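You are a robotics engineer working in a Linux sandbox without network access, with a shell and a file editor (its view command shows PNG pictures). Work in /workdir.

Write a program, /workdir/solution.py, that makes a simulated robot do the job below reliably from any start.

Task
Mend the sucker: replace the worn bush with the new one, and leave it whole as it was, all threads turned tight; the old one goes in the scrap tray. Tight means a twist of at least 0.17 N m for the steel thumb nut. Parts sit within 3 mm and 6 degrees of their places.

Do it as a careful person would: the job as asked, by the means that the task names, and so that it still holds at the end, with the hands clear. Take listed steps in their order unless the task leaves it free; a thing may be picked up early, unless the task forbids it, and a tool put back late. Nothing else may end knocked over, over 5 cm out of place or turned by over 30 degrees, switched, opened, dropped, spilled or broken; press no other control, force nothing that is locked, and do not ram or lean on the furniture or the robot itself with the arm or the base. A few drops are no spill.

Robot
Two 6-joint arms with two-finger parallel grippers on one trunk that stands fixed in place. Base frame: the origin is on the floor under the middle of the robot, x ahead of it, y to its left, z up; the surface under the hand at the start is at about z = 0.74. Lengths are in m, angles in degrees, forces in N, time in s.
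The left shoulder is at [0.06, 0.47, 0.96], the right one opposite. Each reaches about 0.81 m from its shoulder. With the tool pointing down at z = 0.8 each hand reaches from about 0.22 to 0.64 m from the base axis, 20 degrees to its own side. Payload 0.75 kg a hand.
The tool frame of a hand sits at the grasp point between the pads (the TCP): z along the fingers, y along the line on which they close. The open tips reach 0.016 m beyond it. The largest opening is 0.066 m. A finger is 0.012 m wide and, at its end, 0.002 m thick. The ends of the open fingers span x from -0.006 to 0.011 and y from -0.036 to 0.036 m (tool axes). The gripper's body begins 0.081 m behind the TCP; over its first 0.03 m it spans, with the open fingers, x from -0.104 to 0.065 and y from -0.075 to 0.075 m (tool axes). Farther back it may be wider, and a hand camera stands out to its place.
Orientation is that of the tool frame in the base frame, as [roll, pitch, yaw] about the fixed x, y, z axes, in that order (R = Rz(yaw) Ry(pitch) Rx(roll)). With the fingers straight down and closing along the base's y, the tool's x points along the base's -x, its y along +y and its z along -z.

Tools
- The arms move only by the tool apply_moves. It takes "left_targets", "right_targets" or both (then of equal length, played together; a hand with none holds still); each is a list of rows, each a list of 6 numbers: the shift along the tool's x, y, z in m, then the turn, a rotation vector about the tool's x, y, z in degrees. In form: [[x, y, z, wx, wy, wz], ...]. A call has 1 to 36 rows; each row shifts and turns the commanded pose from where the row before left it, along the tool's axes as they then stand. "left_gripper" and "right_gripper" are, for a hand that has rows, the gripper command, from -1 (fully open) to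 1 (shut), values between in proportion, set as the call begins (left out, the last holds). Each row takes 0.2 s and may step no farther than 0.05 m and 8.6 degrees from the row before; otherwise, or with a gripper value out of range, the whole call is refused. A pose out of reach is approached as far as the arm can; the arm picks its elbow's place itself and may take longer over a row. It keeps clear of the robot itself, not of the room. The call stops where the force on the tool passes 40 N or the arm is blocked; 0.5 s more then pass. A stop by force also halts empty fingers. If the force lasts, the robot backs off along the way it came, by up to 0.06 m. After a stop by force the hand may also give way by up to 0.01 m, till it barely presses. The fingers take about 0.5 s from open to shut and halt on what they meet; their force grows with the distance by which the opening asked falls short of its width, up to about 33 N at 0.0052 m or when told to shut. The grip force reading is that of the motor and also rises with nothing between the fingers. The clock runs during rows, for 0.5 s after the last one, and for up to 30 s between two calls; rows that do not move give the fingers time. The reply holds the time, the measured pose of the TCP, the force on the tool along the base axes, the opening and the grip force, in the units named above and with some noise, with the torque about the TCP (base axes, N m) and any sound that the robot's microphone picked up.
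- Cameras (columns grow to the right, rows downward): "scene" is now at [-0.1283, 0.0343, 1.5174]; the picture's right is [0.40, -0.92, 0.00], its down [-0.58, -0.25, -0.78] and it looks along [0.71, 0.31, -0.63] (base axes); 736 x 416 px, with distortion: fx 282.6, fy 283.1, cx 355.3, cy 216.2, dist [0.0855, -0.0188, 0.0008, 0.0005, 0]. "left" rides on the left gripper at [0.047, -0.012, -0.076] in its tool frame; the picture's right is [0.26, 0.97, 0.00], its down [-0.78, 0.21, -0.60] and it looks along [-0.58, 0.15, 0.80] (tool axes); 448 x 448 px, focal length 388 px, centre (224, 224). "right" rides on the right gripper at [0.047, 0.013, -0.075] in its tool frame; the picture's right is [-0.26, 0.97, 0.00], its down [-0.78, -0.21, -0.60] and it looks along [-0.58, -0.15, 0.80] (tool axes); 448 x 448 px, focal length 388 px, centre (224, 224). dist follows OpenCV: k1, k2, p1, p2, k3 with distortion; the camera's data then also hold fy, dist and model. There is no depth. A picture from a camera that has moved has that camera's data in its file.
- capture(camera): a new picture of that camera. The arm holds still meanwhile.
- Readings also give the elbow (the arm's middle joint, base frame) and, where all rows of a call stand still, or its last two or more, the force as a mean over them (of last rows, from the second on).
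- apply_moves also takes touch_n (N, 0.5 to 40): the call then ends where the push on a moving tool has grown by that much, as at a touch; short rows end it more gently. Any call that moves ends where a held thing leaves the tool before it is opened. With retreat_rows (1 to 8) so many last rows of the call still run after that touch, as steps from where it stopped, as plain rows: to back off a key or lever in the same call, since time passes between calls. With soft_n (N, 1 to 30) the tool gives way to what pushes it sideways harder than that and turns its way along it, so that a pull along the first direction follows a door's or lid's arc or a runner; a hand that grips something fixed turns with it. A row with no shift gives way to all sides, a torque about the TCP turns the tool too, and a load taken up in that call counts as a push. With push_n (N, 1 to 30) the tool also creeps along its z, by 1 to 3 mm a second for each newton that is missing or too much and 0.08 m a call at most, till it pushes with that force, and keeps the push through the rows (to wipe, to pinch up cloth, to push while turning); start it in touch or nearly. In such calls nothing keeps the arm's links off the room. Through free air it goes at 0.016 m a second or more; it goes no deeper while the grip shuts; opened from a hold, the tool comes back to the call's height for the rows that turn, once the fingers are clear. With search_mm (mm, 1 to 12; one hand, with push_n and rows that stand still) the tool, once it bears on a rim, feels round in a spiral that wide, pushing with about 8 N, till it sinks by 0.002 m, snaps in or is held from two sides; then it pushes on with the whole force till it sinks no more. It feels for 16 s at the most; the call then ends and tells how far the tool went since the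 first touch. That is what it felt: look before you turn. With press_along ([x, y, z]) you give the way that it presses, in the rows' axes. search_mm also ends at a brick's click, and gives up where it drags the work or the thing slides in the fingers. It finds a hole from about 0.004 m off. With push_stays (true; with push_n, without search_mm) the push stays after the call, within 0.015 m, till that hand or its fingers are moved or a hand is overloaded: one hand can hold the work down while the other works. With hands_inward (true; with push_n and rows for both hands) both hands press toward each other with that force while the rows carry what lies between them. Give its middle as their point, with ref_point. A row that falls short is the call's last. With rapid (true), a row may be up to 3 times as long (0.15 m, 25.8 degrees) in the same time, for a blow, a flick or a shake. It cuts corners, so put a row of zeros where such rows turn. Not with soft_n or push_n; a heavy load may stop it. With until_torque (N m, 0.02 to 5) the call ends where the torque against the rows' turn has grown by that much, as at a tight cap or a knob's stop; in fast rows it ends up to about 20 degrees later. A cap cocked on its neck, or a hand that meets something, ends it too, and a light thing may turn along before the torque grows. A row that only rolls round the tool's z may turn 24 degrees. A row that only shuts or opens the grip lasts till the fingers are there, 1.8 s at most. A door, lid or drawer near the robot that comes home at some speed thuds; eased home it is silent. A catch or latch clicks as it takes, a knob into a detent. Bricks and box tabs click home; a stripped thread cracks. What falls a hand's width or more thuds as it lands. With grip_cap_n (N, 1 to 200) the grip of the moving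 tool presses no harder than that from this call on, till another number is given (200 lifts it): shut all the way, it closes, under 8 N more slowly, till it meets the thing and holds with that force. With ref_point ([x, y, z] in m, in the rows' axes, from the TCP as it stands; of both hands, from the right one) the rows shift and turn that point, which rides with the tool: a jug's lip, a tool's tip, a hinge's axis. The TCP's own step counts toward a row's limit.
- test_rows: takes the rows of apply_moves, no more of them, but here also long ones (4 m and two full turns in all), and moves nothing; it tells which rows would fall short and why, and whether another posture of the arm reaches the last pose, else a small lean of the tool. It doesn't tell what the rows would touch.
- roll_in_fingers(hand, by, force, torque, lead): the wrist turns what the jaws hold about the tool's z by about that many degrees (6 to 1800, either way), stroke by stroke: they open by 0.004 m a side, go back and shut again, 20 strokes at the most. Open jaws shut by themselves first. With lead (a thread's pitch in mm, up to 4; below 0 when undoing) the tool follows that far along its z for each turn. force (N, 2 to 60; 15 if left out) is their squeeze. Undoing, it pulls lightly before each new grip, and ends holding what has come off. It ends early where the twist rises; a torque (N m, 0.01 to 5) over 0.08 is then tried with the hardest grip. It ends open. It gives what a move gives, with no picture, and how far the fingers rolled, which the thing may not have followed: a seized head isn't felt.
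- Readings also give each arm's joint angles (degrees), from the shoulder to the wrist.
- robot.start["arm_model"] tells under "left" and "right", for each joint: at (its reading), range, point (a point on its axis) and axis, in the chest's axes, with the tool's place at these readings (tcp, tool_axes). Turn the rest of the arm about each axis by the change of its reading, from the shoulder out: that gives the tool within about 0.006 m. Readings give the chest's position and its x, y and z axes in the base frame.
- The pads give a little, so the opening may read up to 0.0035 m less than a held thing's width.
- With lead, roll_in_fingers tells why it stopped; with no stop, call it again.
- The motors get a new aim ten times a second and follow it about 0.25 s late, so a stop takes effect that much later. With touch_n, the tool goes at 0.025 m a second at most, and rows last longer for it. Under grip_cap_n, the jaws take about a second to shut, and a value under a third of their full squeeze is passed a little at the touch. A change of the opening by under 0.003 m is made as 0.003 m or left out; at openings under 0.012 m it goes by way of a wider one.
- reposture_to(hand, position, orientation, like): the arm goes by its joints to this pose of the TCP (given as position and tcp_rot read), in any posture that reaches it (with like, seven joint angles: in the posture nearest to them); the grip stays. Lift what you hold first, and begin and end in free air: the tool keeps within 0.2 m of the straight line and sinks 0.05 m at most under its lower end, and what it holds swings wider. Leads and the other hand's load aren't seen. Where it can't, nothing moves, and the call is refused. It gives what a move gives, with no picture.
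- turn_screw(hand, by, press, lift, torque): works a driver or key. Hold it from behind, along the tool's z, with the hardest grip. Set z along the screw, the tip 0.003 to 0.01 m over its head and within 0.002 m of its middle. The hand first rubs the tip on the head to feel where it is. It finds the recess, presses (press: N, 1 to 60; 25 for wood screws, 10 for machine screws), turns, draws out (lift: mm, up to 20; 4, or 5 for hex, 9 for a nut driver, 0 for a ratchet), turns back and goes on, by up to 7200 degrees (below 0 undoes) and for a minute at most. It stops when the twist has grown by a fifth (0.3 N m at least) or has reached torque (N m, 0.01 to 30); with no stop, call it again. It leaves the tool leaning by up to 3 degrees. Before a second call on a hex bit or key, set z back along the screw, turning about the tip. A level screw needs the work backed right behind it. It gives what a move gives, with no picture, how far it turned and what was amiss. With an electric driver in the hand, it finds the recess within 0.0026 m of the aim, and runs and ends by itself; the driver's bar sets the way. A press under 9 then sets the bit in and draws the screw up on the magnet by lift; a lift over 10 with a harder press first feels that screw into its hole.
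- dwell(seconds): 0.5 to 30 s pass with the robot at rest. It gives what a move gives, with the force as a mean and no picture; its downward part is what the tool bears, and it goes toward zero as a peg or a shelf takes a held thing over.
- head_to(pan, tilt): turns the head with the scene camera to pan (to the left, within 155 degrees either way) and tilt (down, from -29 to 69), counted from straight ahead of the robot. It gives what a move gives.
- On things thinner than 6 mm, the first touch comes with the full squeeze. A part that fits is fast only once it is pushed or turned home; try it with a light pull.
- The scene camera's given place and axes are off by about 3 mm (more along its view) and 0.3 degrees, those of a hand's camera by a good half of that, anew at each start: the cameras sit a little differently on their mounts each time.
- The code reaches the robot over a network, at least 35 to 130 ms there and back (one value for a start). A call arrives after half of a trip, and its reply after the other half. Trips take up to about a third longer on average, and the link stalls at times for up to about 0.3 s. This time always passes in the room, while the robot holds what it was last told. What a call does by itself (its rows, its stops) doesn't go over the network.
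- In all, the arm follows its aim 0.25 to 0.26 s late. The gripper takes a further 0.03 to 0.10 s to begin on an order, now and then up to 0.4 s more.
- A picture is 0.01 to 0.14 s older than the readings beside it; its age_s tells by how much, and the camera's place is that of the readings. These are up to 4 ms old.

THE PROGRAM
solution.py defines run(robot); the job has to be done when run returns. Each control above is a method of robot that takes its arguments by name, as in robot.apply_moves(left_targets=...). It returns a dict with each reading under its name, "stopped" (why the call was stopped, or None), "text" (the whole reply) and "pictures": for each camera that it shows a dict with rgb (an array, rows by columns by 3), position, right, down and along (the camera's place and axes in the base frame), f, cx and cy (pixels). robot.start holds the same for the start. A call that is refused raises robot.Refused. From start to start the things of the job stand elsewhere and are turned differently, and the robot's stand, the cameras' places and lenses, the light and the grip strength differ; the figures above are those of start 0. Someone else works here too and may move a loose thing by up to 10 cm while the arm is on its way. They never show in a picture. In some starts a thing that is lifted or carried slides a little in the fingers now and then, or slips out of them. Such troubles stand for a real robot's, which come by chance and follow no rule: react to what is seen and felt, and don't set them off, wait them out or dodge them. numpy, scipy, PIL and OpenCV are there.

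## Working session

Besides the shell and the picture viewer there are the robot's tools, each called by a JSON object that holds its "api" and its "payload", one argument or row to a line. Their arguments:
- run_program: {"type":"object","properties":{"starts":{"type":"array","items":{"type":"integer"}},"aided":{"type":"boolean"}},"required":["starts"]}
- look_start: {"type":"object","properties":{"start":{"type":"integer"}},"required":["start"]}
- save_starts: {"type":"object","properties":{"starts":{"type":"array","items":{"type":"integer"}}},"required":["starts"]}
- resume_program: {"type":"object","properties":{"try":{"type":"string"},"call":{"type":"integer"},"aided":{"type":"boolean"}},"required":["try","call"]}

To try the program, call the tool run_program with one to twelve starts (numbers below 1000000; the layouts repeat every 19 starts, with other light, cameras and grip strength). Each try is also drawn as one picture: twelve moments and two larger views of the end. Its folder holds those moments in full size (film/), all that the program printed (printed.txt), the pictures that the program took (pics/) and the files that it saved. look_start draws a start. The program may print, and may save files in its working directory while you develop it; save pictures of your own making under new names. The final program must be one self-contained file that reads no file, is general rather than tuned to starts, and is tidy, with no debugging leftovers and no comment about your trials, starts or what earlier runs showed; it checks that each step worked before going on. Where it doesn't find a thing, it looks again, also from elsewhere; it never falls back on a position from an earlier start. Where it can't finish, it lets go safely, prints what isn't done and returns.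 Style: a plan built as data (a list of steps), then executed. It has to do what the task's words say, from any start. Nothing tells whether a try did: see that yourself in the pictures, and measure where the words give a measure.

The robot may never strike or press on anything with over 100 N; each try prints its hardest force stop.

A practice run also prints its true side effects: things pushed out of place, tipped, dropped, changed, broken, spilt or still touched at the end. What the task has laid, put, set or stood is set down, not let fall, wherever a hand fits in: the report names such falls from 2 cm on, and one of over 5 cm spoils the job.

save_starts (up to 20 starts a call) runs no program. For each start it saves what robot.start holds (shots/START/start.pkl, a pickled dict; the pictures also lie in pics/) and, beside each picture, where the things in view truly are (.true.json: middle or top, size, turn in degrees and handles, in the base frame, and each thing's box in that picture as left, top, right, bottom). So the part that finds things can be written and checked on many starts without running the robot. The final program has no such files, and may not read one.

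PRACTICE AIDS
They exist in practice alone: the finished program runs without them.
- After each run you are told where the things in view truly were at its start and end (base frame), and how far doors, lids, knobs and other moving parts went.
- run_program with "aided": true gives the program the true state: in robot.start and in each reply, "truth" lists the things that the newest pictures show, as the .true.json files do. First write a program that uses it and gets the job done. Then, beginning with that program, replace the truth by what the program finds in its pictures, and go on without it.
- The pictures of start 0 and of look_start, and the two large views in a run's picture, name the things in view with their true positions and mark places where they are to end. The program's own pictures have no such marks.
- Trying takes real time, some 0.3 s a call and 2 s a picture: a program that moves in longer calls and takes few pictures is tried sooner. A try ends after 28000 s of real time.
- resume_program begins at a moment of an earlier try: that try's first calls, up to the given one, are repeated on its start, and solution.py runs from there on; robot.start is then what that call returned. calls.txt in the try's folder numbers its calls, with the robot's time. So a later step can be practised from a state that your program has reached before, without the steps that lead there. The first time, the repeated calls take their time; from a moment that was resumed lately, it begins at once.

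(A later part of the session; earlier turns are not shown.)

```bash
cd /workdir && wc -l src/p*.py src/dev.py && cat src/p3_arm.py
```

```text
  236 src/p1_shapes.py
  124 src/p1b_parts.py
  186 src/p2_vision.py
   65 src/p2b_scene.py
  354 src/p3_arm.py
  185 src/p4_eyes.py
  368 src/p5_hands.py
  266 src/p6_job.py
   27 src/p7_run.py
  175 src/dev.py
 1986 total

# ---------------------------------------------------------------- the arm

JOINTS = [0, 1, 3, 4, 5, 6]
FULL_OPENING = 66.0
TRAVEL_HEIGHT = TABLE + 170
SINKING_LAG = np.radians([0, 0.2, 0.1, 0, 0, 0])
FRICTION = 8.5
LARGEST_LAG = np.radians([0.7, 11, 8, 1.3, 1.1, 2.5])
DEAD_ZONE = np.radians([0.04, 0.05, 0.08, 0.15, 0.12, 0.3])
STIFFNESS = 1000 * np.array([43, 265, 227, 10.6, 37, 8.5])
FREE_READING = {1: -8.5, -1: 5.0}
GEARING = {1: np.array([1, 2.2, 2.2, 1, 1, 1]), -1: np.ones(6)}
FORCE_LIMIT = 38.0
ASTRAY = 25.0
LOCAL_ERROR = spread_of([1.0] * 3, [0.3] * 3)
MOVE_ERROR = spread_of([0.3] * 3, [0.1] * 3)


class Chain:
    """The arm's kinematics, as its motors read."""

    def __init__(self, start, side):
        model = start["arm_model"][side]
        chest = pose(np.array(start["chest axes"]).T, 1000 * np.array(start["chest position"]))
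        self.home = np.radians(model["at"])[JOINTS]
        self.limits = np.radians(model["range"])[JOINTS]
        self.points = apply(chest, 1000 * np.array(model["point"])[JOINTS])
        axes = np.array(model["axis"])[JOINTS] @ chest[:3, :3].T
        self.axes = axes / np.linalg.norm(axes, axis=1)[:, None]
        self.tool = chest @ pose(Rotation.from_matrix(np.array(model["tool_axes"]).T).as_matrix(),
                                 1000 * np.array(model["tcp"]))
        self.shoulder = self.points[1]
        self.wrist = apply(inv(self.tool), self.points[4])
        self.length = np.linalg.norm(self.points[2] - self.shoulder) + np.linalg.norm(self.points[4] - self.points[2])

    def forward(self, angles):
        """The tool's pose and its Jacobian."""
        frame, axes, points = np.eye(4), [], []
        for axis, point, turn in zip(self.axes, self.points, angles - self.home):
            axes.append(frame[:3, :3] @ axis)
            points.append(apply(frame, point))
            frame = frame @ twist(np.r_[0, 0, 0, axis * turn], point)
        frame = frame @ self.tool
        return frame, np.vstack([np.cross(axes, frame[:3, 3] - points).T, np.transpose(axes)])

    def inverse(self, target, angles):
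        scale = np.r_[1, 1, 1, 300, 300, 300]
        for _ in range(40):
            frame, jacobian = self.forward(angles)
            miss, jacobian = gap(target, frame) * scale, jacobian * scale[:, None]
            if np.abs(miss).max() < 0.005:
                break
            step = np.linalg.solve(jacobian.T @ jacobian + np.eye(6), jacobian.T @ miss)
            angles = angles + step * min(1, 0.3 / np.abs(step).max())
        return angles

    def spare(self, tool):
        """By how much the wrist could go farther out before the arm is stretched."""
        arm = apply(tool, self.wrist) - self.shoulder
        distance = np.linalg.norm(arm)
        bend = max(np.radians(7), np.radians(11.5) - np.arcsin(arm[2] / distance))
        return self.length * np.cos(bend) - distance

    def within_reach(self, tool):
        """The pose itself, or the pose drawn in toward the shoulder till the arm reaches it."""
        inward = (self.shoulder - apply(tool, self.wrist)) * [1, 1, 0]
        for _ in range(4):
            tool = shift(*inward / np.linalg.norm(inward) * max(0, -self.spare(tool))) @ tool
        return tool


class Arm:
    """One arm. Poses given to it and told by it are true ones, as far as its camera has shown.

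    The error of its readings is kept in a Kalman filter: an offset of each joint, a misplacement
    of the world about `anchor`, and a rest that holds only near the last picture.
    """

    def __init__(self, robot, side):
        self.robot, self.side = robot, side
        self.chain = Chain(robot.start, side)
        self.sounds = ""
        self.take(robot.start)
        self.command, self.rows = self.read, 0
        self.opening, self.holding = FULL_OPENING, False
        self.anchor, self.last_seen = np.zeros(3), self.read
        self.error = np.zeros(18)
        self.spread = np.diag(np.r_[np.full(6, np.radians(2)), 6, 6, 3, np.radians([0.3, 0.3, 3]),
                                    np.sqrt(np.diag(LOCAL_ERROR))] ** 2)
        self.mount = inv(self.read) @ camera_pose(robot.start["pictures"][side])

    def take(self, reply):
        self.reply = reply
        self.sounds += str(reply.get("heard") or "")
        turn = Rotation.from_euler("xyz", reply[self.side + "_tcp_rot"], degrees=True)
        self.read = pose(turn.as_matrix(), 1000 * np.array(reply[self.side + "_position"]))
        self.angles = self.chain.inverse(self.read, np.radians(reply[self.side + "_joint angles"])[JOINTS])
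        self.width = 1000 * reply[self.side + "_gripper_width"]

    # -- readings and truth

    def nearness(self, read):
        step = gap(read, self.last_seen)
        return np.exp(-(np.linalg.norm(step[:3]) + 150 * np.linalg.norm(step[3:])) / 200)

    def sensitivity(self, read):
        """How the filter's state moves the tool at a read pose."""
        jacobian = self.chain.forward(self.chain.inverse(self.chain.within_reach(read), self.angles))[1]
        world = np.eye(6)
        world[:3, 3:] = -cross_matrix(read[:3, 3] - self.anchor)
        return np.hstack([jacobian, world, self.nearness(read) * np.eye(6)])

    @property
    def tool(self):
        return nudged(self.read, self.sensitivity(self.read) @ self.error)

    def reading_for(self, tool):
        read = tool
        for _ in range(2):
            read = nudged(tool, -self.sensitivity(read) @ self.error)
        return read

    def doubt(self):
        """Move the filter on to the present pose; gives the covariance of the tool's pose."""
        keep = np.r_[np.ones(12), np.full(6, self.nearness(self.read))]
        self.error, self.spread = self.error * keep, self.spread * np.outer(keep, keep)
        self.spread[12:, 12:] += (1 - keep[-1] ** 2) * LOCAL_ERROR + MOVE_ERROR
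        self.last_seen = self.read
        h = self.sensitivity(self.read)
        return h @ self.spread @ h.T

    def learn(self, tool, information):
        """Take in a tool pose that was fitted with the filter's own prediction as its prior."""
        h = self.sensitivity(self.read)
        prior = h @ self.spread @ h.T
        gain = self.spread @ h.T @ np.linalg.inv(prior)
        self.error = self.error + gain @ (gap(tool, self.read) - h @ self.error)
        self.spread = self.spread - gain @ (prior - np.linalg.inv(np.linalg.inv(prior) + information)) @ gain.T

    def shed_world_error(self):
        """Drop the level misplacement of the world; gives the motion that makes up for it."""
        level = self.error[6:12] * [1, 1, 0, 0, 0, 1]
        self.error[6:12] -= level
        return twist(-level, self.anchor)

    def look(self):
        view = View(self.robot.capture(camera=self.side)["pictures"][self.side])
        view.hide_fingers(inv(self.mount), self.width)
        view.camera = self.tool @ self.mount
        return view

    def find_mount(self):
        """Correct the camera's place on the hand by where it sees the open fingers."""
        view = View(self.robot.capture(camera=self.side)["pictures"][self.side])
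        found = view.fit([([finger_outline(self.width)], np.eye(4))], inv(self.mount),
                         spread_of([2, 2, 2], [0.05] * 3), (0, 0, 10), reach=24, swing=True)
        if found.score > 0.6:
            self.mount = inv(found.frame)
        return found.score > 0.6

    # -- moving

    def send(self, commands, opening=None, **options):
        """Play command poses, one a row; an early stop leaves the command where the hand is."""
        for first in range(0, len(commands), 36):
            rows = []
            for command in commands[first:first + 36]:
                step = inv(self.command) @ command
                rows.append([*(step[:3, 3] / 1000).tolist(), *np.degrees(logm(step[:3, :3])).tolist()])
                self.command, self.rows = command, self.rows + 1
            if opening is not None:
                self.opening = float(np.clip(opening, 0, FULL_OPENING))
                options[self.side + "_gripper"] = 1 - 2 * self.opening / FULL_OPENING
            self.take(self.robot.apply_moves(**{self.side + "_targets": rows}, **options))
            stopped = self.reply["stopped"]
            if stopped or "push_n" in options or "out of reach" in self.reply["text"]:
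                self.relax()
            if self.holding and self.width < self.opening + 0.5:
                self.holding = False
                raise Slip("the part has left the fingers")
            if stopped:
                return False
        return True

    def relax(self):
        """Take the strain out of all joints. This also makes the command a known one again."""
        self.command, self.rows = self.chain.within_reach(self.chain.forward(self.angles - self.sag)[0]), 0
        turn = Rotation.from_matrix(self.command[:3, :3]).as_euler("xyz", degrees=True)
        try:
            self.take(self.robot.reposture_to(hand=self.side, position=(self.command[:3, 3] / 1000).tolist(),
                                              orientation=turn.tolist(), like=self.reply[self.side + "_joint angles"]))
        except self.robot.Refused:
            self.command = self.read

    def refresh(self):
        """Keep the small errors of many rows from adding up in the command."""
        if self.rows > 50:
            self.relax()

    def press(self, force, rows=6, **options):
        """Let the arm press straight down by itself."""
        self.send([self.command] * rows, push_n=force, press_along=(-UP @ self.tool[:3, :3]).tolist(), **options)

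    def straight(self, start, end, stride):
        step = gap(end, start)
        n = int(np.ceil(max(np.linalg.norm(step[:3]) / stride, np.degrees(np.linalg.norm(step[3:])) / 7, 0.1)))
        return [self.chain.within_reach(nudged(start, step * (k + 1) / n)) for k in range(n)]

    def command_for(self, tool):
        read = self.chain.within_reach(self.reading_for(tool))
        return self.chain.forward(self.chain.inverse(read, self.angles) - SINKING_LAG)[0]

    def move(self, tool, stride=15, **options):
        """Go straight to a pose, to within what the joints' friction leaves."""
        return self.send(self.straight(self.command, self.command_for(tool), stride), **options)

    def move_by(self, x=0.0, y=0.0, z=0.0, stride=10, **options):
        return self.send(self.straight(self.command, shift(x, y, z) @ self.command, stride), **options)

    def travel(self, tool, height=TRAVEL_HEIGHT, **options):
        """Go up, across above everything, and down to a pose."""
        self.refresh()
        end = self.command_for(tool)
        lift = height - (self.tool[2, 3] - self.read[2, 3])
        tops = [shift(z=max(0, lift - c[2, 3])) @ c for c in (self.command, end)]
        rows = self.straight(self.command, tops[0], 20)
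        tops = [self.chain.within_reach(top) for top in tops]
        a, b = (self.chain.inverse(top, self.angles) for top in tops)
        step = gap(tops[1], tops[0])
        n = 1 + int(max(np.linalg.norm(step[:3]) / 25, np.degrees(np.abs(b - a).max()) / 4,
                        np.degrees(np.linalg.norm(step[3:])) / 5))
        for k in range(1, n + 1):
            row = self.chain.forward(a + (b - a) * k / n)[0]
            rows.append(self.chain.within_reach(shift(z=max(0, lift - row[2, 3])) @ row))
        rows += self.straight(shift(z=tops[1][2, 3] - end[2, 3]) @ end, end, 15)
        if not self.send(rows, **options):
            raise Trouble(f"the {self.side} hand was stopped on its way")

    def grip(self, opening, rows=3, **options):
        self.send([self.command] * rows, opening, **options)

    def miss(self, tool, point):
        """How far a point that rides with the tool is from where the pose would put it."""
        return apply(tool, point) - apply(self.tool, point)

    def bearing(self, point=PADS):
        """The joint offsets with which the hand pulls a point straight up with one newton."""
        frame, jacobian = self.chain.forward(self.angles)
        return jacobian.T @ np.r_[UP, np.cross(frame[:3, :3] @ point, UP)] / STIFFNESS

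    @property
    def sag(self):
        """How far the joints hang behind their aims when their friction bears nothing."""
        reach = np.linalg.norm(self.read[:2, 3] - self.chain.shoulder[:2])
        return np.radians([0, 0.0024 * reach, 0.4, 0, 0, 0])

    def aims(self):
        return self.chain.inverse(self.command, self.angles)

    def effort(self):
        """The upward pull, in newtons, that the shoulder spends on its friction and on the work."""
        return (self.aims() + self.sag - self.angles)[1] / self.bearing()[1]

    def twisting(self):
        """The clockwise twist, in N m, that the wrist spends on its friction and on the work."""
        by_lag = np.radians(yaw_of(inv(self.read) @ self.command)) * STIFFNESS[5] / 1000
        return (by_lag - self.read[:3, 2] @ self.reply[self.side + "_torque"]) / 2

    def angles_for(self, tool):
        return self.chain.inverse(self.chain.within_reach(self.reading_for(tool)), self.angles)

    def drive(self, aims, rows=1, wait=0, **options):
        """Take the command to these joint angles, after so many rows of standing still."""
        start = self.aims()
        rows = max(rows, int(np.ceil(np.max(np.degrees(np.abs(aims - start)) / [2, 2, 3, 4, 4, 8]))))
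        path = [self.chain.forward(start + (aims - start) * (k + 1) / rows)[0] for k in range(rows)]
        return self.send([self.command] * wait + path, **options)

    def roll(self, degrees, rise=0.0, wait=0, **options):
        """Roll the hand; positive is clockwise as seen from above."""
        n = int(np.ceil(abs(degrees) / 23))
        rows = [shift(z=rise * k / n) @ self.command @ yawed(degrees * k / n) for k in range(1, n + 1)]
        return self.send([self.command] * wait + rows, **options)

    def roll_to(self, tool, opening):
        """Set the fingers, then roll to a pose near by, with no strain in the joints."""
        self.refresh()
        end = self.chain.forward(self.angles_for(tool) - self.sag)[0]
        degrees = yaw_of(inv(self.command) @ end)
        n = int(np.ceil(abs(degrees) / 23))
        rolls = [end @ yawed(degrees * (k / n - 1)) for k in range(1, n + 1)]
        return self.send([self.command] + self.straight(self.command, end @ yawed(-degrees), 5) + rolls, opening)

    def held_back(self, aims):
        """Aims with the weak joints kept near where they are, so that nothing is forced sideways."""
        return np.clip(aims, self.angles - self.sag - LARGEST_LAG, self.angles - self.sag + LARGEST_LAG)

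    def settle(self, tool, point=PADS, level=1.8, tries=5):
        """Work a point of the hand onto the upright through its place in a pose.

        The fine work is left to the two wrist joints, each pushed on a little till it slips.
        """
        for _ in range(tries):
            miss = self.miss(tool, point)
            if not level < np.hypot(*miss[:2]) < ASTRAY:
                break
            aims = self.aims()
            if np.hypot(*miss[:2]) > 5:
                aims += 0.8 * (self.angles_for(shift(z=-miss[2]) @ tool) - self.angles)
            else:
                jacobian = self.chain.forward(self.angles)[1][:2, 3:5]
                need = np.linalg.solve(jacobian, miss[:2])
                wanted = np.abs(need) * np.linalg.norm(jacobian, axis=0) > 0.65 * level
                aims[3:5] += wanted * np.sign(need) * np.maximum(0.7 * np.abs(need), np.radians(0.12))
            self.drive(self.held_back(aims))

    def creep(self, tool, point=PADS, force=5.0, stride=3.0, wiggle=0.0, near=0.6):
        """Work straight up or down to a pose with at most this force beyond the arm's friction.

        Gives the distance that is left. A wiggle of the wrist keeps a sliding part from jamming.
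        """
        self.refresh()
        way = 1 if self.miss(tool, point)[2] > 0 else -1
        aims = self.aims() + way * max(0, FRICTION - 3.5 - way * self.effort()) * self.bearing(point)
        progress, turned, idle = stride, 0.0, 0
        for _ in range(int(2 * abs(self.miss(tool, point)[2]) / stride + force) + 20):
            left = way * self.miss(tool, point)[2]
            if np.hypot(*self.miss(tool, point)[:2]) > ASTRAY:
                raise Trouble(f"the {self.side} hand has been forced off its way")
            if left <= near or idle >= 2:
                break
            here = shift(z=-way * left) @ tool
            step = min(stride, 0.5 + 0.7 * left)
            rest = self.angles_for(here)
            ahead = self.angles_for(shift(z=way * step) @ here) - rest
            share = np.clip(progress / step, 0, 1)
            reading = self.reply[self.side + "_ft_force"]
            load = min(way * (FREE_READING[way] - reading[2]), (way * self.effort() - FRICTION - 1.5) / GEARING[way][1])
            room = min(force - load, FORCE_LIMIT - np.linalg.norm(reading))
            astray = rest - self.angles
            astray[5] += turned
            aims += 0.6 * (share if load > 2 else 1) * astray * (np.abs(astray) > DEAD_ZONE)
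            push = way * GEARING[way] * min(1.1 * step * (1 - share), room)
            aims = self.held_back(aims) + ahead * share + push * self.bearing(point)
            swing = -np.radians(wiggle) * (np.sign(turned) or 1) - turned
            aims[5], turned = aims[5] + swing, turned + swing
            if not self.drive(aims, 1 + int(step / 3.1)):
                break
            progress = left - way * self.miss(tool, point)[2]
            idle = idle + 1 if room < 1 and progress < 0.3 else 0
        if turned:
            self.roll(np.degrees(turned))
        return way * self.miss(tool, point)[2]
```

```bash
cd /workdir && cat src/p5_hands.py
```

```text
# ---------------------------------------------------------------- handling the parts

NUT_OPENING, LIGHT_GRIP = 33.0, 21.2
TIGHT, TIGHT_ENOUGH = 0.29, 0.22
LEAN_BACK, LEAN_AHEAD = -35, 40


def leans_from(least):
    return np.arange(least, LEAN_AHEAD, 3)


class Hands(Bench):
    """Taking, carrying, fitting and turning parts."""

    def tool_for(self, place, heading, hold=None):
        """The tool's pose with the held part level at a place."""
        return yawed(heading, place[:3, 3]) @ inv(self.hold if hold is None else hold)

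    def clearance(self, part, tools):
        """How near the open hand comes to anything but a part, in each of the poses."""
        points = hand_points(part.opening, self.arm.mount[:3, 3])
        near = [thing for thing in self.obstacles(part) if 0 < distance_to(apply(tools[0], PADS[None]), [thing])[0] < 150]
        return distance_to(np.vstack([apply(tool, points) for tool in tools]), near).reshape(len(tools), -1).min(1)

    def stance(self, part, place, leans=leans_from(0), at_seat=False, blocked=()):
        """The best heading and lean of the hand for having a part at a place; earlier leans are preferred.

        A well bent arm is the steadier, so the hand leans out to spare the arm some of its reach.
        Headings at which the hand has been blocked are shunned.
        """
        arm = self.arm
        radial = bearing_of(place[:3, 3], arm.chain.shoulder)
        easiest, headings = radial, radial + np.arange(-90, 91, 7.5)
        if not part.round and not (self.held and not at_seat):
            headings = [yaw_of(place) if part.tilt else radial + wrap(yaw_of(place) - radial, 180)]
        elif at_seat and part.swing < 90:
            middle = self.middle_heading(place)
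            headings = middle + np.arange(-part.swing, part.swing + 1, 5)
            easiest = middle if part.form is NUT else radial
        rise, ease = (max(0, part.pin + 10 - part.seat[2, 3]), 35) if at_seat else (15, 20)
        sample = self.tool_for(place, radial, part.hold(0))
        error = arm.reading_for(sample) @ inv(sample)
        options = []
        for lean in leans:
            tools = [self.tool_for(place, heading, part.hold(lean)) for heading in headings]
            clears = np.full(len(tools), np.inf) if at_seat else self.clearance(part, tools)
            for heading, tool, clear in zip(headings, tools, clears):
                spare = min(arm.chain.spare(error @ shift(z=up) @ tool) for up in (0, rise))
                cost = abs(lean - leans[0]) + 0.05 * abs(heading - easiest)
                cost += 4 * max(0, 12 - clear) + 6 * max(0, 4 - clear) + 0.6 * max(0, ease - spare) + 3 * max(0, 12 - spare)
                cost += 15 * sum(abs(heading - other) < 6 for other in blocked)
                options.append((cost + 1.2 * max(0, lean - 12) * (at_seat and part.form is NUT), heading, lean))
        return min(options)[1:]

    def middle_heading(self, place):
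        """The way along the sucker's x axis that is nearer to the arm's own bearing."""
        radial = bearing_of(place[:3, 3], self.arm.chain.shoulder)
        return radial + wrap(yaw_of(self.sucker) - radial, 180)

    def way_to_take(self, part, least_lean, blocked):
        """The stance for taking a part: a fallen one so that it can be turned up, a crowded bush by its neck."""
        part.lay(part.tilt)
        leans = np.arange(LEAN_BACK, LEAN_AHEAD + 1, 5)[::np.sign(part.tilt)] if part.tilt else leans_from(least_lean)
        heading, lean = self.stance(part, part.place, leans, part.mounted, blocked)
        if part.form is BUSH and not part.tilt and not part.mounted:
            if blocked or self.clearance(part, [self.grasp(part, heading, part.hold(lean))])[0] < 8:
                part.lay(0, by_neck=True)
                return self.stance(part, part.place, blocked=blocked[1:])
        return heading, lean

    def reach_for(self, part, least_lean=0):
        """Put the open fingers round a part."""
        arm, blocked = self.arm, []
        for _ in range(5):
            heading, lean = self.way_to_take(part, least_lean, blocked)
            hold, planned, way = part.hold(lean), part.place, (part.tilt, part.by_neck)
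            above = max(30, part.height - part.grip + 18, part.pin - part.seat[2, 3] if part.mounted else 0)
            arm.travel(shift(z=above) @ self.grasp(part, heading, hold), opening=part.opening)
            view = self.sight()
            seen = not part.doubtful and self.locate(part, view) or not part.mounted and self.scan(part, view)
            if not seen:
                self.decoys += [(DECOY_BULK, part.place)] * part.doubtful
                self.search(part)
                continue
            step = gap(part.place, planned)
            if (part.tilt, part.by_neck) != way or np.hypot(*step[:2]) > 12 or part.tilt % 180 and abs(step[5]) > 0.5:
                continue
            part.doubtful = False
            miss = arm.miss(shift(z=7) @ self.grasp(part, heading, hold), PADS)
            aside = shift(*miss[:2], -4) @ arm.command
            arm.send(arm.straight(arm.command, aside, 15) + arm.straight(aside, shift(*miss) @ arm.command, 8))
            if self.locate(part, self.sight()):
                tool = self.grasp(part, heading, hold)
                if arm.creep(tool, force=3, near=1) < 2.5:
                    arm.settle(tool)
                    self.hold, self.heading, self.lean = hold, heading, lean
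                    return
                blocked.append(heading)
                arm.relax()
        raise Trouble(f"the fingers could not be put round the {part.name}")

    def grasp(self, part, heading, hold):
        """The tool's pose for taking a part where it is now."""
        if not part.round:
            heading += wrap(yaw_of(part.place) - heading, 180)
        return self.tool_for(shift(*apply(part.place, UP * part.grip) - UP * part.grip), heading, hold)

    def shut_on(self, part):
        """Take hold of a part; the soft cup is squeezed hard only to be pulled off."""
        arm = self.arm
        arm.grip(part.width - 3.5 if part.form is CUP and not part.mounted else 0)
        if not max(part.waist - 4.5, arm.opening + 0.5) < arm.width < part.width + 1.5:
            arm.grip(part.opening)
            part.doubtful = not part.mounted
            raise Trouble(f"the fingers missed the {part.name}")
        arm.relax()
        self.hold = shift(*(inv(arm.tool) @ part.place)[:3, 3] * [1, 0, 1]) @ pose(self.hold[:3, :3])
        self.held, arm.holding, part.firm = part, True, False

    def release(self):
        """Count the held part as standing by itself from now on."""
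        self.arm.relax()
        self.held.place, self.held, self.arm.holding = self.arm.tool @ self.hold, None, False

    def let_go(self, above=30):
        """Open the fingers and draw them up."""
        opening = self.held.opening
        self.release()
        self.arm.grip(opening)
        self.arm.move_by(z=above, stride=8)

    def pick_up(self, part, least_lean=0):
        self.reach_for(part, least_lean)
        self.shut_on(part)
        if not part.mounted:
            self.arm.move_by(z=25, stride=8)
        elif not self.draw_off(part):
            raise Trouble(f"the {part.name} does not come off")

    def draw_off(self, part):
        """Lift the held part off its pin; if it does not come, leave it as it was."""
        arm, start = self.arm, self.arm.tool
        top = TABLE + part.pin
        if part.pin == PISTON_TOP:
            top = max(top + 9, apply(self.piston.place, UP * self.piston.height)[2])
        end = shift(z=top + 4 - part.place[2, 3]) @ start
        part.mounted = arm.creep(end, force=part.force, stride=4, wiggle=part.wiggle, near=2) > 4
        if part.mounted:
            arm.creep(start, force=1, near=1.5)
        return not part.mounted

    def fetch(self, part, least_lean, most_lean=LEAN_AHEAD):
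        """Have a part upright in the fingers, with their lean within bounds."""
        for _ in range(8):
            if self.held is not part:
                self.pick_up(part, least_lean)
            self.sight()
            if not part.tilt and not part.by_neck and least_lean - 5 < self.lean <= most_lean:
                return
            self.park()
        raise Trouble(f"the {part.name} cannot be taken the right way")

    def free_spot(self, part, near, arms):
        """The bare place nearest to a point where the arms can easily set down or take a part."""
        cells, room = Scene.GRID[::3, ::3].reshape(-1, 2), self.room[::3, ::3].ravel()
        points = np.c_[cells, np.full(len(cells), TABLE)]
        clear = np.minimum(room, distance_to(points, self.obstacles(part)))
        cost = np.linalg.norm(cells - near[:2], axis=1) + 20 * np.maximum(0, part.radius + 42 - clear)
        cost += 20 * np.maximum(0, 125 - np.linalg.norm(cells - self.sucker[:2, 3], axis=1))
        for arm in arms:
            cost += 5 * np.maximum(0, np.abs(np.linalg.norm(cells - arm.chain.shoulder[:2], axis=1) - 440) - 120)
        return shift(*points[cost.argmin()])

    def set_down(self, place, play=4, ground=plain):
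        """Stand the held part at a place, by feel."""
        arm, part = self.arm, self.held
        heading, _ = self.stance(part, place, [self.lean])
        arm.travel(shift(z=6 + play) @ self.tool_for(place, heading))
        view = self.sight()
        if view.lacks(apply(inv(view.camera) @ place, circle(0, 0, part.radius + 8)[:, :3]), ground, self.solids(view)):
            raise Trouble(f"the place for the {part.name} is not as it was")
        depth = part.place[2, 3] - place[2, 3] + play
        if arm.creep(shift(z=-depth) @ arm.tool, self.hold[:3, 3], force=3, stride=4) > 2 * play + 4:
            raise Trouble(f"something is in the way of the {part.name}")
        self.let_go()
        part.place = shift(z=place[2, 3] - part.place[2, 3]) @ upright(part.place)

    def turn_over(self, part):
        """Take the fallen part in the fingers as turned toward upright, by as much as the hand can lean."""
        turn = np.clip(part.tilt, LEAN_BACK - self.lean, LEAN_AHEAD - self.lean)
        if abs(turn) > 50:
            lying = self.hold @ part.rest
            part.lay(part.tilt - turn)
            self.hold, self.lean = lying @ inv(part.rest), self.lean + turn

    def park(self):
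        """Put the held part on the bench, between the sucker and the robot."""
        part, fallen = self.held, bool(self.held.tilt)
        self.turn_over(part)
        toward = yawed(bearing_of(self.arm.chain.shoulder, self.sucker[:3, 3]), self.sucker[:3, 3])
        self.set_down(self.free_spot(part, apply(toward, np.array([165 if fallen else 125, 0, 0])), [self.arm]))
        part.lay(min(part.tilts, key=lambda tilt: abs(tilt - part.tilt)))
        part.doubtful = fallen and not part.tilt
        if not self.locate(part, self.sight()):
            self.search(part)

    def pin_of(self, part, view):
        """The top of the pin that a part goes over, as a place."""
        if part.pin == PISTON_TOP:
            self.locate(self.piston, view)
            return self.piston.place @ shift(z=self.piston.height)
        return self.seat_of(part, part.pin - part.seat[2, 3])

    def depth_of(self, part, pin):
        """How far a part is down its pin at least."""
        return min(pin[2, 3], TABLE + part.pin + 1) - part.place[2, 3]

    def thread_on(self, part, depth):
        """Bring the held part down over its pin; where it bears on the pin's top, feel for the hole."""
        arm = self.arm
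        for k in range(5):
            pin = self.pin_of(part, self.sight())
            if part.place[2, 3] > pin[2, 3] + 7:
                arm.creep(self.tool_for(shift(z=4) @ pin, self.heading), self.hold[:3, 3], force=2, near=1.5)
                pin = self.pin_of(part, self.sight())
            if self.depth_of(part, pin) < -1:
                arm.settle(self.tool_for(pin, self.heading), self.hold[:3, 3], level=1.2)
            down = shift(*pin[:2, 3], part.place[2, 3] + self.depth_of(part, pin) - depth - 2)
            arm.creep(self.tool_for(down, self.heading), self.hold[:3, 3], force=1.5, stride=2)
            pin = self.pin_of(part, self.sight())
            if k and self.depth_of(part, pin) < depth - 2 and np.hypot(*gap(part.place, pin)[:2]) < 4.5:
                arm.press(6, search_mm=5)
                pin = self.pin_of(part, self.sight())
            if self.depth_of(part, pin) > depth - 2 and np.hypot(*gap(part.place, pin)[:2]) < 6:
                part.mounted = part.form is not NUT or self.takes_thread(part)
                if part.mounted:
                    return
            arm.relax()
            arm.move_by(z=25 + pin[2, 3] - part.place[2, 3], stride=6)
            self.sight()
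            if self.lean < self.stance(part, self.seat_of(part), at_seat=True)[1] - 6:
                break
            arm.move(self.tool_for(shift(z=14) @ pin, self.heading), stride=5)
        raise Trouble(f"the {part.name} does not go onto its pin")

    def takes_thread(self, nut):
        """Give the held nut a first turn, and try with a light pull whether it is fast."""
        arm = self.arm
        arm.roll(self.sweep(nut))
        start = arm.tool
        fast = arm.creep(shift(z=5) @ start, force=2.5, stride=2.5, near=1.5) > 2.5
        nut.place = arm.tool @ self.hold
        return fast

    def push_home(self, part):
        """Work the held part down its pin into its seat."""
        arm = self.arm
        for k in range(9):
            aside = yawed(137 * k) @ shift(0.7 * np.sqrt(k))
            seat = shift(*aside[:3, 3]) @ self.seat_of(part, -2)
            force, before = part.force * min(1, (k + 1) / 4), arm.tool[2, 3]
            arm.creep(self.tool_for(seat, self.heading), self.hold[:3, 3], force=force, wiggle=part.wiggle)
            self.sight()
            stuck = k > 3 and arm.tool[2, 3] > before - 0.6
            if self.rise_of(part) < (3.5 if stuck else 1.2):
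                return
            arm.relax()
        raise Trouble(f"the {part.name} does not go home")

    def press_on(self, part, force):
        """Press on the middle of a part on its pin with the shut fingertips."""
        arm = self.arm
        heading, lean = self.stance(part, part.place, at_seat=True)
        hold = inv(pose(leaning(lean), UP * part.form.mouth - leaning(lean) @ TIPS))
        arm.travel(shift(z=30) @ self.tool_for(part.place, heading, hold), opening=part.opening)
        if not self.locate(part, self.sight()):
            part.lost = True
            raise Trouble(f"the {part.name} is not on its pin")
        tool = self.tool_for(shift(*apply(part.place, UP * part.form.mouth) - UP * part.form.mouth), heading, hold)
        arm.grip(0)
        arm.creep(shift(z=9) @ tool, TIPS, force=2, near=2)
        arm.settle(tool, TIPS, level=1.2)
        arm.creep(shift(z=-3) @ tool, TIPS, force=4)
        arm.press(force, 15)
        arm.move_by(z=35, stride=8)
        arm.grip(part.opening)

    def carry_to_pin(self, part):
        """Fetch a part and hold it over its pin."""
        seat = self.seat_of(part)
        lean = self.stance(part.standing(), seat, at_seat=True)[1]
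        self.fetch(part, lean, lean + 10)
        self.heading = self.stance(part, seat, [self.lean], at_seat=True)[0]
        top = PISTON_TOP + self.rise_of(self.piston) if part.pin == PISTON_TOP or not part.round else part.pin
        self.arm.travel(self.tool_for(self.seat_of(part, top + 14 - part.seat[2, 3]), self.heading))

    def sweep(self, nut):
        """How far the hand may roll either way at a nut without meeting the piston."""
        return min(45, 65 - abs(self.heading - self.middle_heading(nut.place)))

    def steady(self, nut, roll):
        """Have the open hand round a nut, rolled by so much and without strain."""
        arm = self.arm
        tool = self.tool_for(self.seat_of(nut, self.rise_of(nut)), self.heading, nut.hold(self.lean)) @ yawed(roll)
        arm.roll_to(tool, NUT_OPENING)
        for _ in range(3):
            miss = arm.miss(tool, PADS)
            level = -2.5 < miss[2] < 3 + min(1.5, self.rise_of(nut))
            if level and np.hypot(*miss[:2]) < 3:
                return
            if not level:
                arm.creep(tool, force=2, stride=2, near=2)
            arm.settle(tool, tries=4)
            arm.relax()

    def stroke(self, nut, start, end, opening):
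        """Turn a nut by one roll of the wrist; gives how far the hand rose meanwhile."""
        self.steady(nut, start)
        height, rise = self.arm.tool[2, 3], self.rise_of(nut) - THREAD_PITCH * (end - start) / 360
        self.arm.roll(end - start, wait=2, opening=opening)
        nut.place = self.seat_of(nut, np.clip(rise, 0, THREAD_LENGTH))
        return self.arm.tool[2, 3] - height

    def strokes_for(self, nut, length):
        return int(np.ceil(max(0, length) / THREAD_PITCH * 180 / self.sweep(nut)))

    def wrench(self, nut, way):
        """Turn a nut on (1) or off (-1) in small steps with the hardest grip; gives the highest twist that it took."""
        arm = self.arm
        self.steady(nut, -25 * way)
        arm.roll(8 * way)
        free, highest = arm.twisting(), 0.0
        arm.grip(0)
        for _ in range(10):
            arm.roll(3.5 * way)
            highest = max(highest, way * (arm.twisting() - free))
            if highest >= TIGHT:
                break
        arm.grip(NUT_OPENING)
        return highest

    def reach_nut(self, nut):
        """Put the open fingers round a nut on its stud."""
        known = self.rise_of(nut)
        self.reach_for(nut)
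        if not nut.mounted:
            raise Trouble(f"the {nut.name} is not on its stud")
        nut.place = self.seat_of(nut, np.clip(known if nut.firm else self.rise_of(nut), 0, THREAD_LENGTH))

    def run_down(self, nut, strokes):
        """Turn a nut on by so many strokes with a light grip, and then on till it is tight."""
        sweep, twists = self.sweep(nut), []
        for _ in range(8):
            for _ in range(strokes):
                self.stroke(nut, -sweep, sweep, LIGHT_GRIP)
            twists.append(self.wrench(nut, 1))
            if twists[-1] >= TIGHT or sum(twist >= TIGHT_ENOUGH for twist in twists) >= 2:
                self.arm.move_by(z=30, stride=8)
                return self.check_seat(nut)
            strokes = 3 * (twists[-1] < 0.12)
        raise Trouble(f"the {nut.name} does not get tight")

    def check_seat(self, part):
        if not self.locate(part, self.sight()) or self.rise_of(part) > 3.5:
            raise Trouble(f"the {part.name} is not in its seat")
        part.place, part.firm = self.seat_of(part), part.form in (BUSH, PLATE, NUT)
```

```bash
cd /workdir && cat src/p6_job.py src/p7_run.py
```

```text
# ---------------------------------------------------------------- the steps of the job
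# Each step goes on from whatever state it finds, so that it can be tried again.

class Job(Hands):

    def stow(self, arm):
        """Draw an arm back before its own shoulder."""
        tool = pose(leaning(0), [330, arm.chain.shoulder[1] * 0.77, TABLE + 260])
        arm.travel(tool)

    def survey(self):
        """Find the sucker, the tray, the new bush and the bare parts of the bench."""
        for arm in self.arms.values():
            arm.relax()
        scenes = [Scene(self.robot.start["pictures"]["scene"])]
        suckers = scenes[0].suckers()
        if not suckers:
            for arm in self.arms.values():
                self.stow(arm)
            scenes.append(self.scene())
            suckers = scenes[-1].suckers()
        if not suckers:
            raise Trouble("the sucker is nowhere to be seen")
        self.sucker = suckers[0]
        self.arm, self.helper = sorted(self.arms.values(), key=lambda arm: np.linalg.norm(arm.chain.shoulder - self.sucker[:3, 3]))
        self.fitter = self.arm
        self.stow(self.helper)
        scenes.append(self.scene())
        self.mount_all()
        if not self.calibrate():
            raise Trouble("the hand's camera does not show the sucker")
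        self.sucker = self.arm.shed_world_error() @ self.sucker
        self.mount_all()
        self.room = np.maximum(scenes[0].room(), scenes[-1].room())
        spare = self.parts["new bush"]
        for scene in scenes:
            self.tray = next(iter(scene.trays()), self.tray)
            bushes = [place for place in scene.bushes() if 40 < np.linalg.norm(gap(place, self.sucker)[:2]) < 330]
            spare.place = next(iter(bushes), spare.place)
        if spare.place is None:
            self.search(spare)

    def mount_all(self):
        for part in self.parts.values():
            if part.name != "new bush":
                part.place, part.mounted, part.firm = self.seat_of(part), True, True

    def take_off(self, name):
        part = self.parts[name]
        if name == "cup":
            self.piston.firm = self.parts["ring"].firm = False
        if part.mounted and self.held is not part:
            self.pick_up(part)
        if self.held:
            self.park()

    def press_piston(self):
        """Push the piston down into the body and set it upright."""
        arm, piston = self.arm, self.piston
        for _ in range(3):
            if not self.locate(piston, self.look_at(self.sucker[:3, 3] + UP * 80, 150)):
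                raise Trouble("the piston is not to be seen")
            tip = apply(inv(self.sucker) @ piston.place, UP * piston.height)
            if tip[2] < PISTON_TOP + 2 and np.hypot(*tip[:2]) < 4:
                return
            self.reach_for(piston)
            self.shut_on(piston)
            arm.creep(self.tool_for(self.seat_of(piston, -1), self.heading), force=piston.force, wiggle=piston.wiggle)
            self.let_go()
            piston.place = self.seat_of(piston)
        raise Trouble("the piston does not go down")

    def loosen(self, name):
        """Break a nut loose and turn it clear of the plate."""
        nut = self.parts[name]
        self.reach_nut(nut)
        for _ in range(4):
            nut.place = self.seat_of(nut)
            for _ in range(3):
                self.stroke(nut, self.sweep(nut), -self.sweep(nut), 0)
            if self.wrench(nut, -1) < TIGHT_ENOUGH:
                return
        raise Trouble(f"the {name} does not come loose")

    def unscrew(self, name):
        """Run a nut up its thread, lift it off and stand it on the bench."""
        nut = self.parts[name]
        if nut.mounted:
            self.reach_nut(nut)
            nut.firm, sweep = False, self.sweep(nut)
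            ends = [-sweep] * self.strokes_for(nut, THREAD_LENGTH - self.rise_of(nut)) + [0]
            for end in ends + [-sweep, -sweep, -sweep, 0] * 4:
                lifted = self.stroke(nut, sweep, end, 0) > 2 and self.rise_of(nut) > THREAD_LENGTH - 2
                if lifted or not end:
                    self.shut_on(nut)
                    if self.draw_off(nut):
                        break
                    self.release()
                    nut.place = self.seat_of(nut, np.clip(self.rise_of(nut), 0, THREAD_LENGTH))
            else:
                raise Trouble(f"the {name} does not come off its thread")
        if self.held:
            self.park()

    def find_tray(self):
        """Look where the tray is now; gives how far it has moved."""
        last, self.tray = self.tray, next(iter(self.scene().trays()), None)
        if self.tray is None:
            self.stow(self.arm)
            self.tray = next(iter(self.scene().trays()), None)
        if self.tray is None:
            raise Trouble("the scrap tray is nowhere to be seen")
        return np.inf if last is None else np.linalg.norm(gap(self.tray, last)[:2])

    def change_hands(self):
        self.stow(self.arm)
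        self.arm, self.helper = self.helper, self.arm

    def in_tray(self, part):
        return self.held is not part and np.hypot(*gap(part.place, self.tray)[:2]) < 45

    def scrap(self, name):
        """Take a part off and put it in the scrap tray, with the other hand if that lies too far."""
        part = self.parts[name]
        if self.tray is None:
            self.find_tray()
        if not self.in_tray(part) and self.stance(part.standing(), self.tray)[1] > 15 and self.arm is self.fitter:
            self.fetch(part, 0)
            between = (self.sucker[:3, 3] + self.tray[:3, 3]) / 2
            self.set_down(self.free_spot(part, between, self.arms.values()))
            self.change_hands()
            self.calibrate()
        if not self.in_tray(part):
            self.fetch(part, self.stance(part.standing(), self.tray)[1])
            for _ in range(3):
                heading, _ = self.stance(part, self.tray, [self.lean])
                self.arm.travel(self.tool_for(shift(z=140) @ self.tray, heading))
                if self.find_tray() < 15:
                    break
            self.set_down(shift(z=TRAY_FLOOR - TABLE) @ self.tray, 10, red)
            if not self.locate(part, self.sight()):
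                part.lost = True
                raise Trouble(f"the {name} is not to be seen in the tray")
        if self.arm is not self.fitter:
            self.change_hands()

    def put_on(self, name):
        """Slide a part down its pin into its seat."""
        part = self.parts[name]
        self.start_on_pin(part, 6)
        self.push_home(part)
        self.let_go(PISTON_TOP + 10 - part.seat[2, 3])
        self.check_seat(part)

    def start_on_pin(self, part, depth):
        """Have a part in the fingers, and so far down its pin at least."""
        if not part.mounted:
            self.carry_to_pin(part)
            self.thread_on(part, depth)
        elif self.held is not part:
            self.reach_for(part)
            self.shut_on(part)

    def screw_on(self, name):
        """Start a nut on its stud, run it down and turn it tight."""
        nut, fresh = self.parts[name], not self.parts[name].mounted
        self.start_on_pin(nut, 4.6)
        self.release()
        nut.place = self.seat_of(nut, THREAD_LENGTH if fresh else np.clip(self.rise_of(nut), 0, THREAD_LENGTH))
        self.run_down(nut, self.strokes_for(nut, self.rise_of(nut) + 0.2))

    def tighten(self, name):
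        """Try a nut again, now that both bear on the plate."""
        nut = self.parts[name]
        self.reach_nut(nut)
        self.run_down(nut, 0)

    def snap_on(self, name):
        """Set a part on the piston's stem, and press it down with the fingertips till it snaps."""
        arm, part = self.arm, self.parts[name]
        if not part.mounted:
            arm.sounds = ""
            self.start_on_pin(part, 4)
            self.let_go()
        for force in (18, 24, 30):
            if "snap" not in arm.sounds:
                self.press_on(part, force)
        if "snap" not in arm.sounds:
            raise Trouble(f"the {name} does not snap on")
        self.check_seat(part)

    def stand_clear(self):
        """Look the sucker over from above, and draw the hand back."""
        view = self.look_at(self.sucker[:3, 3] + UP * 80, 170)
        for name in ("first nut", "second nut", "cup"):
            part = self.parts[name]
            if not self.locate(part, view) or abs(self.rise_of(part)) > 3:
                raise Trouble(f"the {name} is not in its seat")
        self.stow(self.arm)

    def raise_hand(self):
        """Get the hand up into free air, leaving on its pin what is on it."""
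        arm, part = self.arm, self.held
        arm.relax()
        if part and not arm.holding:
            part.place, part.lost, self.held = arm.tool @ self.hold, True, None
        elif part and part.mounted:
            self.let_go(0)
        if not self.held and arm.opening < arm.width + 3:
            arm.grip(arm.width + GAPE)
        arm.move_by(z=max(0, TRAVEL_HEIGHT - arm.tool[2, 3]), stride=6)

    def recover(self):
        """After a trouble, raise the hand and find again what was lost."""
        self.raise_hand()
        for part in self.parts.values():
            if part.lost:
                self.retrieve(part)

    def retrieve(self, part):
        """Find a part that was dropped, on its pin or elsewhere."""
        below, seat = shift(*part.place[:2, 3], TABLE) @ yawed(yaw_of(part.place)), self.seat_of(part)
        part.lay(0)
        part.mounted = np.hypot(*gap(below, seat)[:2]) < 60
        part.place = self.seat_of(part, np.clip(self.rise_of(part), 0, part.pin - part.seat[2, 3] - 3))
        if not (part.mounted and any(self.locate(part, self.look_at(seat[:3, 3], 150, turn)) for turn in (0, 40))):
            part.place, part.mounted = below, False
            self.search(part)
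        part.lost = False

    def give_up(self):
        """Set down what is held and draw the hand back, as far as that can be done safely."""
        try:
            self.raise_hand()
            if self.held:
                self.park()
            self.stow(self.arm)
        except (Trouble, self.robot.Refused) as trouble:
            print(f"the hand is not clear: {trouble}")


TRIES = 5
PLAN = [
    (Job.survey,),
    (Job.take_off, "cup"),
    (Job.take_off, "ring"),
    (Job.press_piston,),
    (Job.loosen, "second nut"),
    (Job.loosen, "first nut"),
    (Job.unscrew, "first nut"),
    (Job.unscrew, "second nut"),
    (Job.take_off, "plate"),
    (Job.scrap, "worn bush"),
    (Job.press_piston,),
    (Job.put_on, "new bush"),
    (Job.put_on, "plate"),
    (Job.screw_on, "second nut"),
    (Job.screw_on, "first nut"),
    (Job.tighten, "second nut"),
    (Job.tighten, "first nut"),
    (Job.put_on, "ring"),
    (Job.snap_on, "cup"),
    (Job.stand_clear,),
]


def title(step, *arguments):
    return " ".join([step.__name__.replace("_", " "), *arguments])


def attempt(job, step, *arguments):
    """Do one step of the plan, recovering and trying again after a trouble."""
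    for number in range(TRIES):
        try:
            if number:
                job.recover()
            step(job, *arguments)
            return True
        except (Trouble, job.robot.Refused) as trouble:
            print(f"{title(step, *arguments)}: {trouble}")
    return False


def run(robot):
    job = Job(robot)
    for number, entry in enumerate(PLAN):
        if not attempt(job, *entry):
            job.give_up()
            print("Not done:", ", ".join(title(*entry) for entry in PLAN[number:]))
            return
    print("The sucker is mended, and the worn bush is in the scrap tray.")
```

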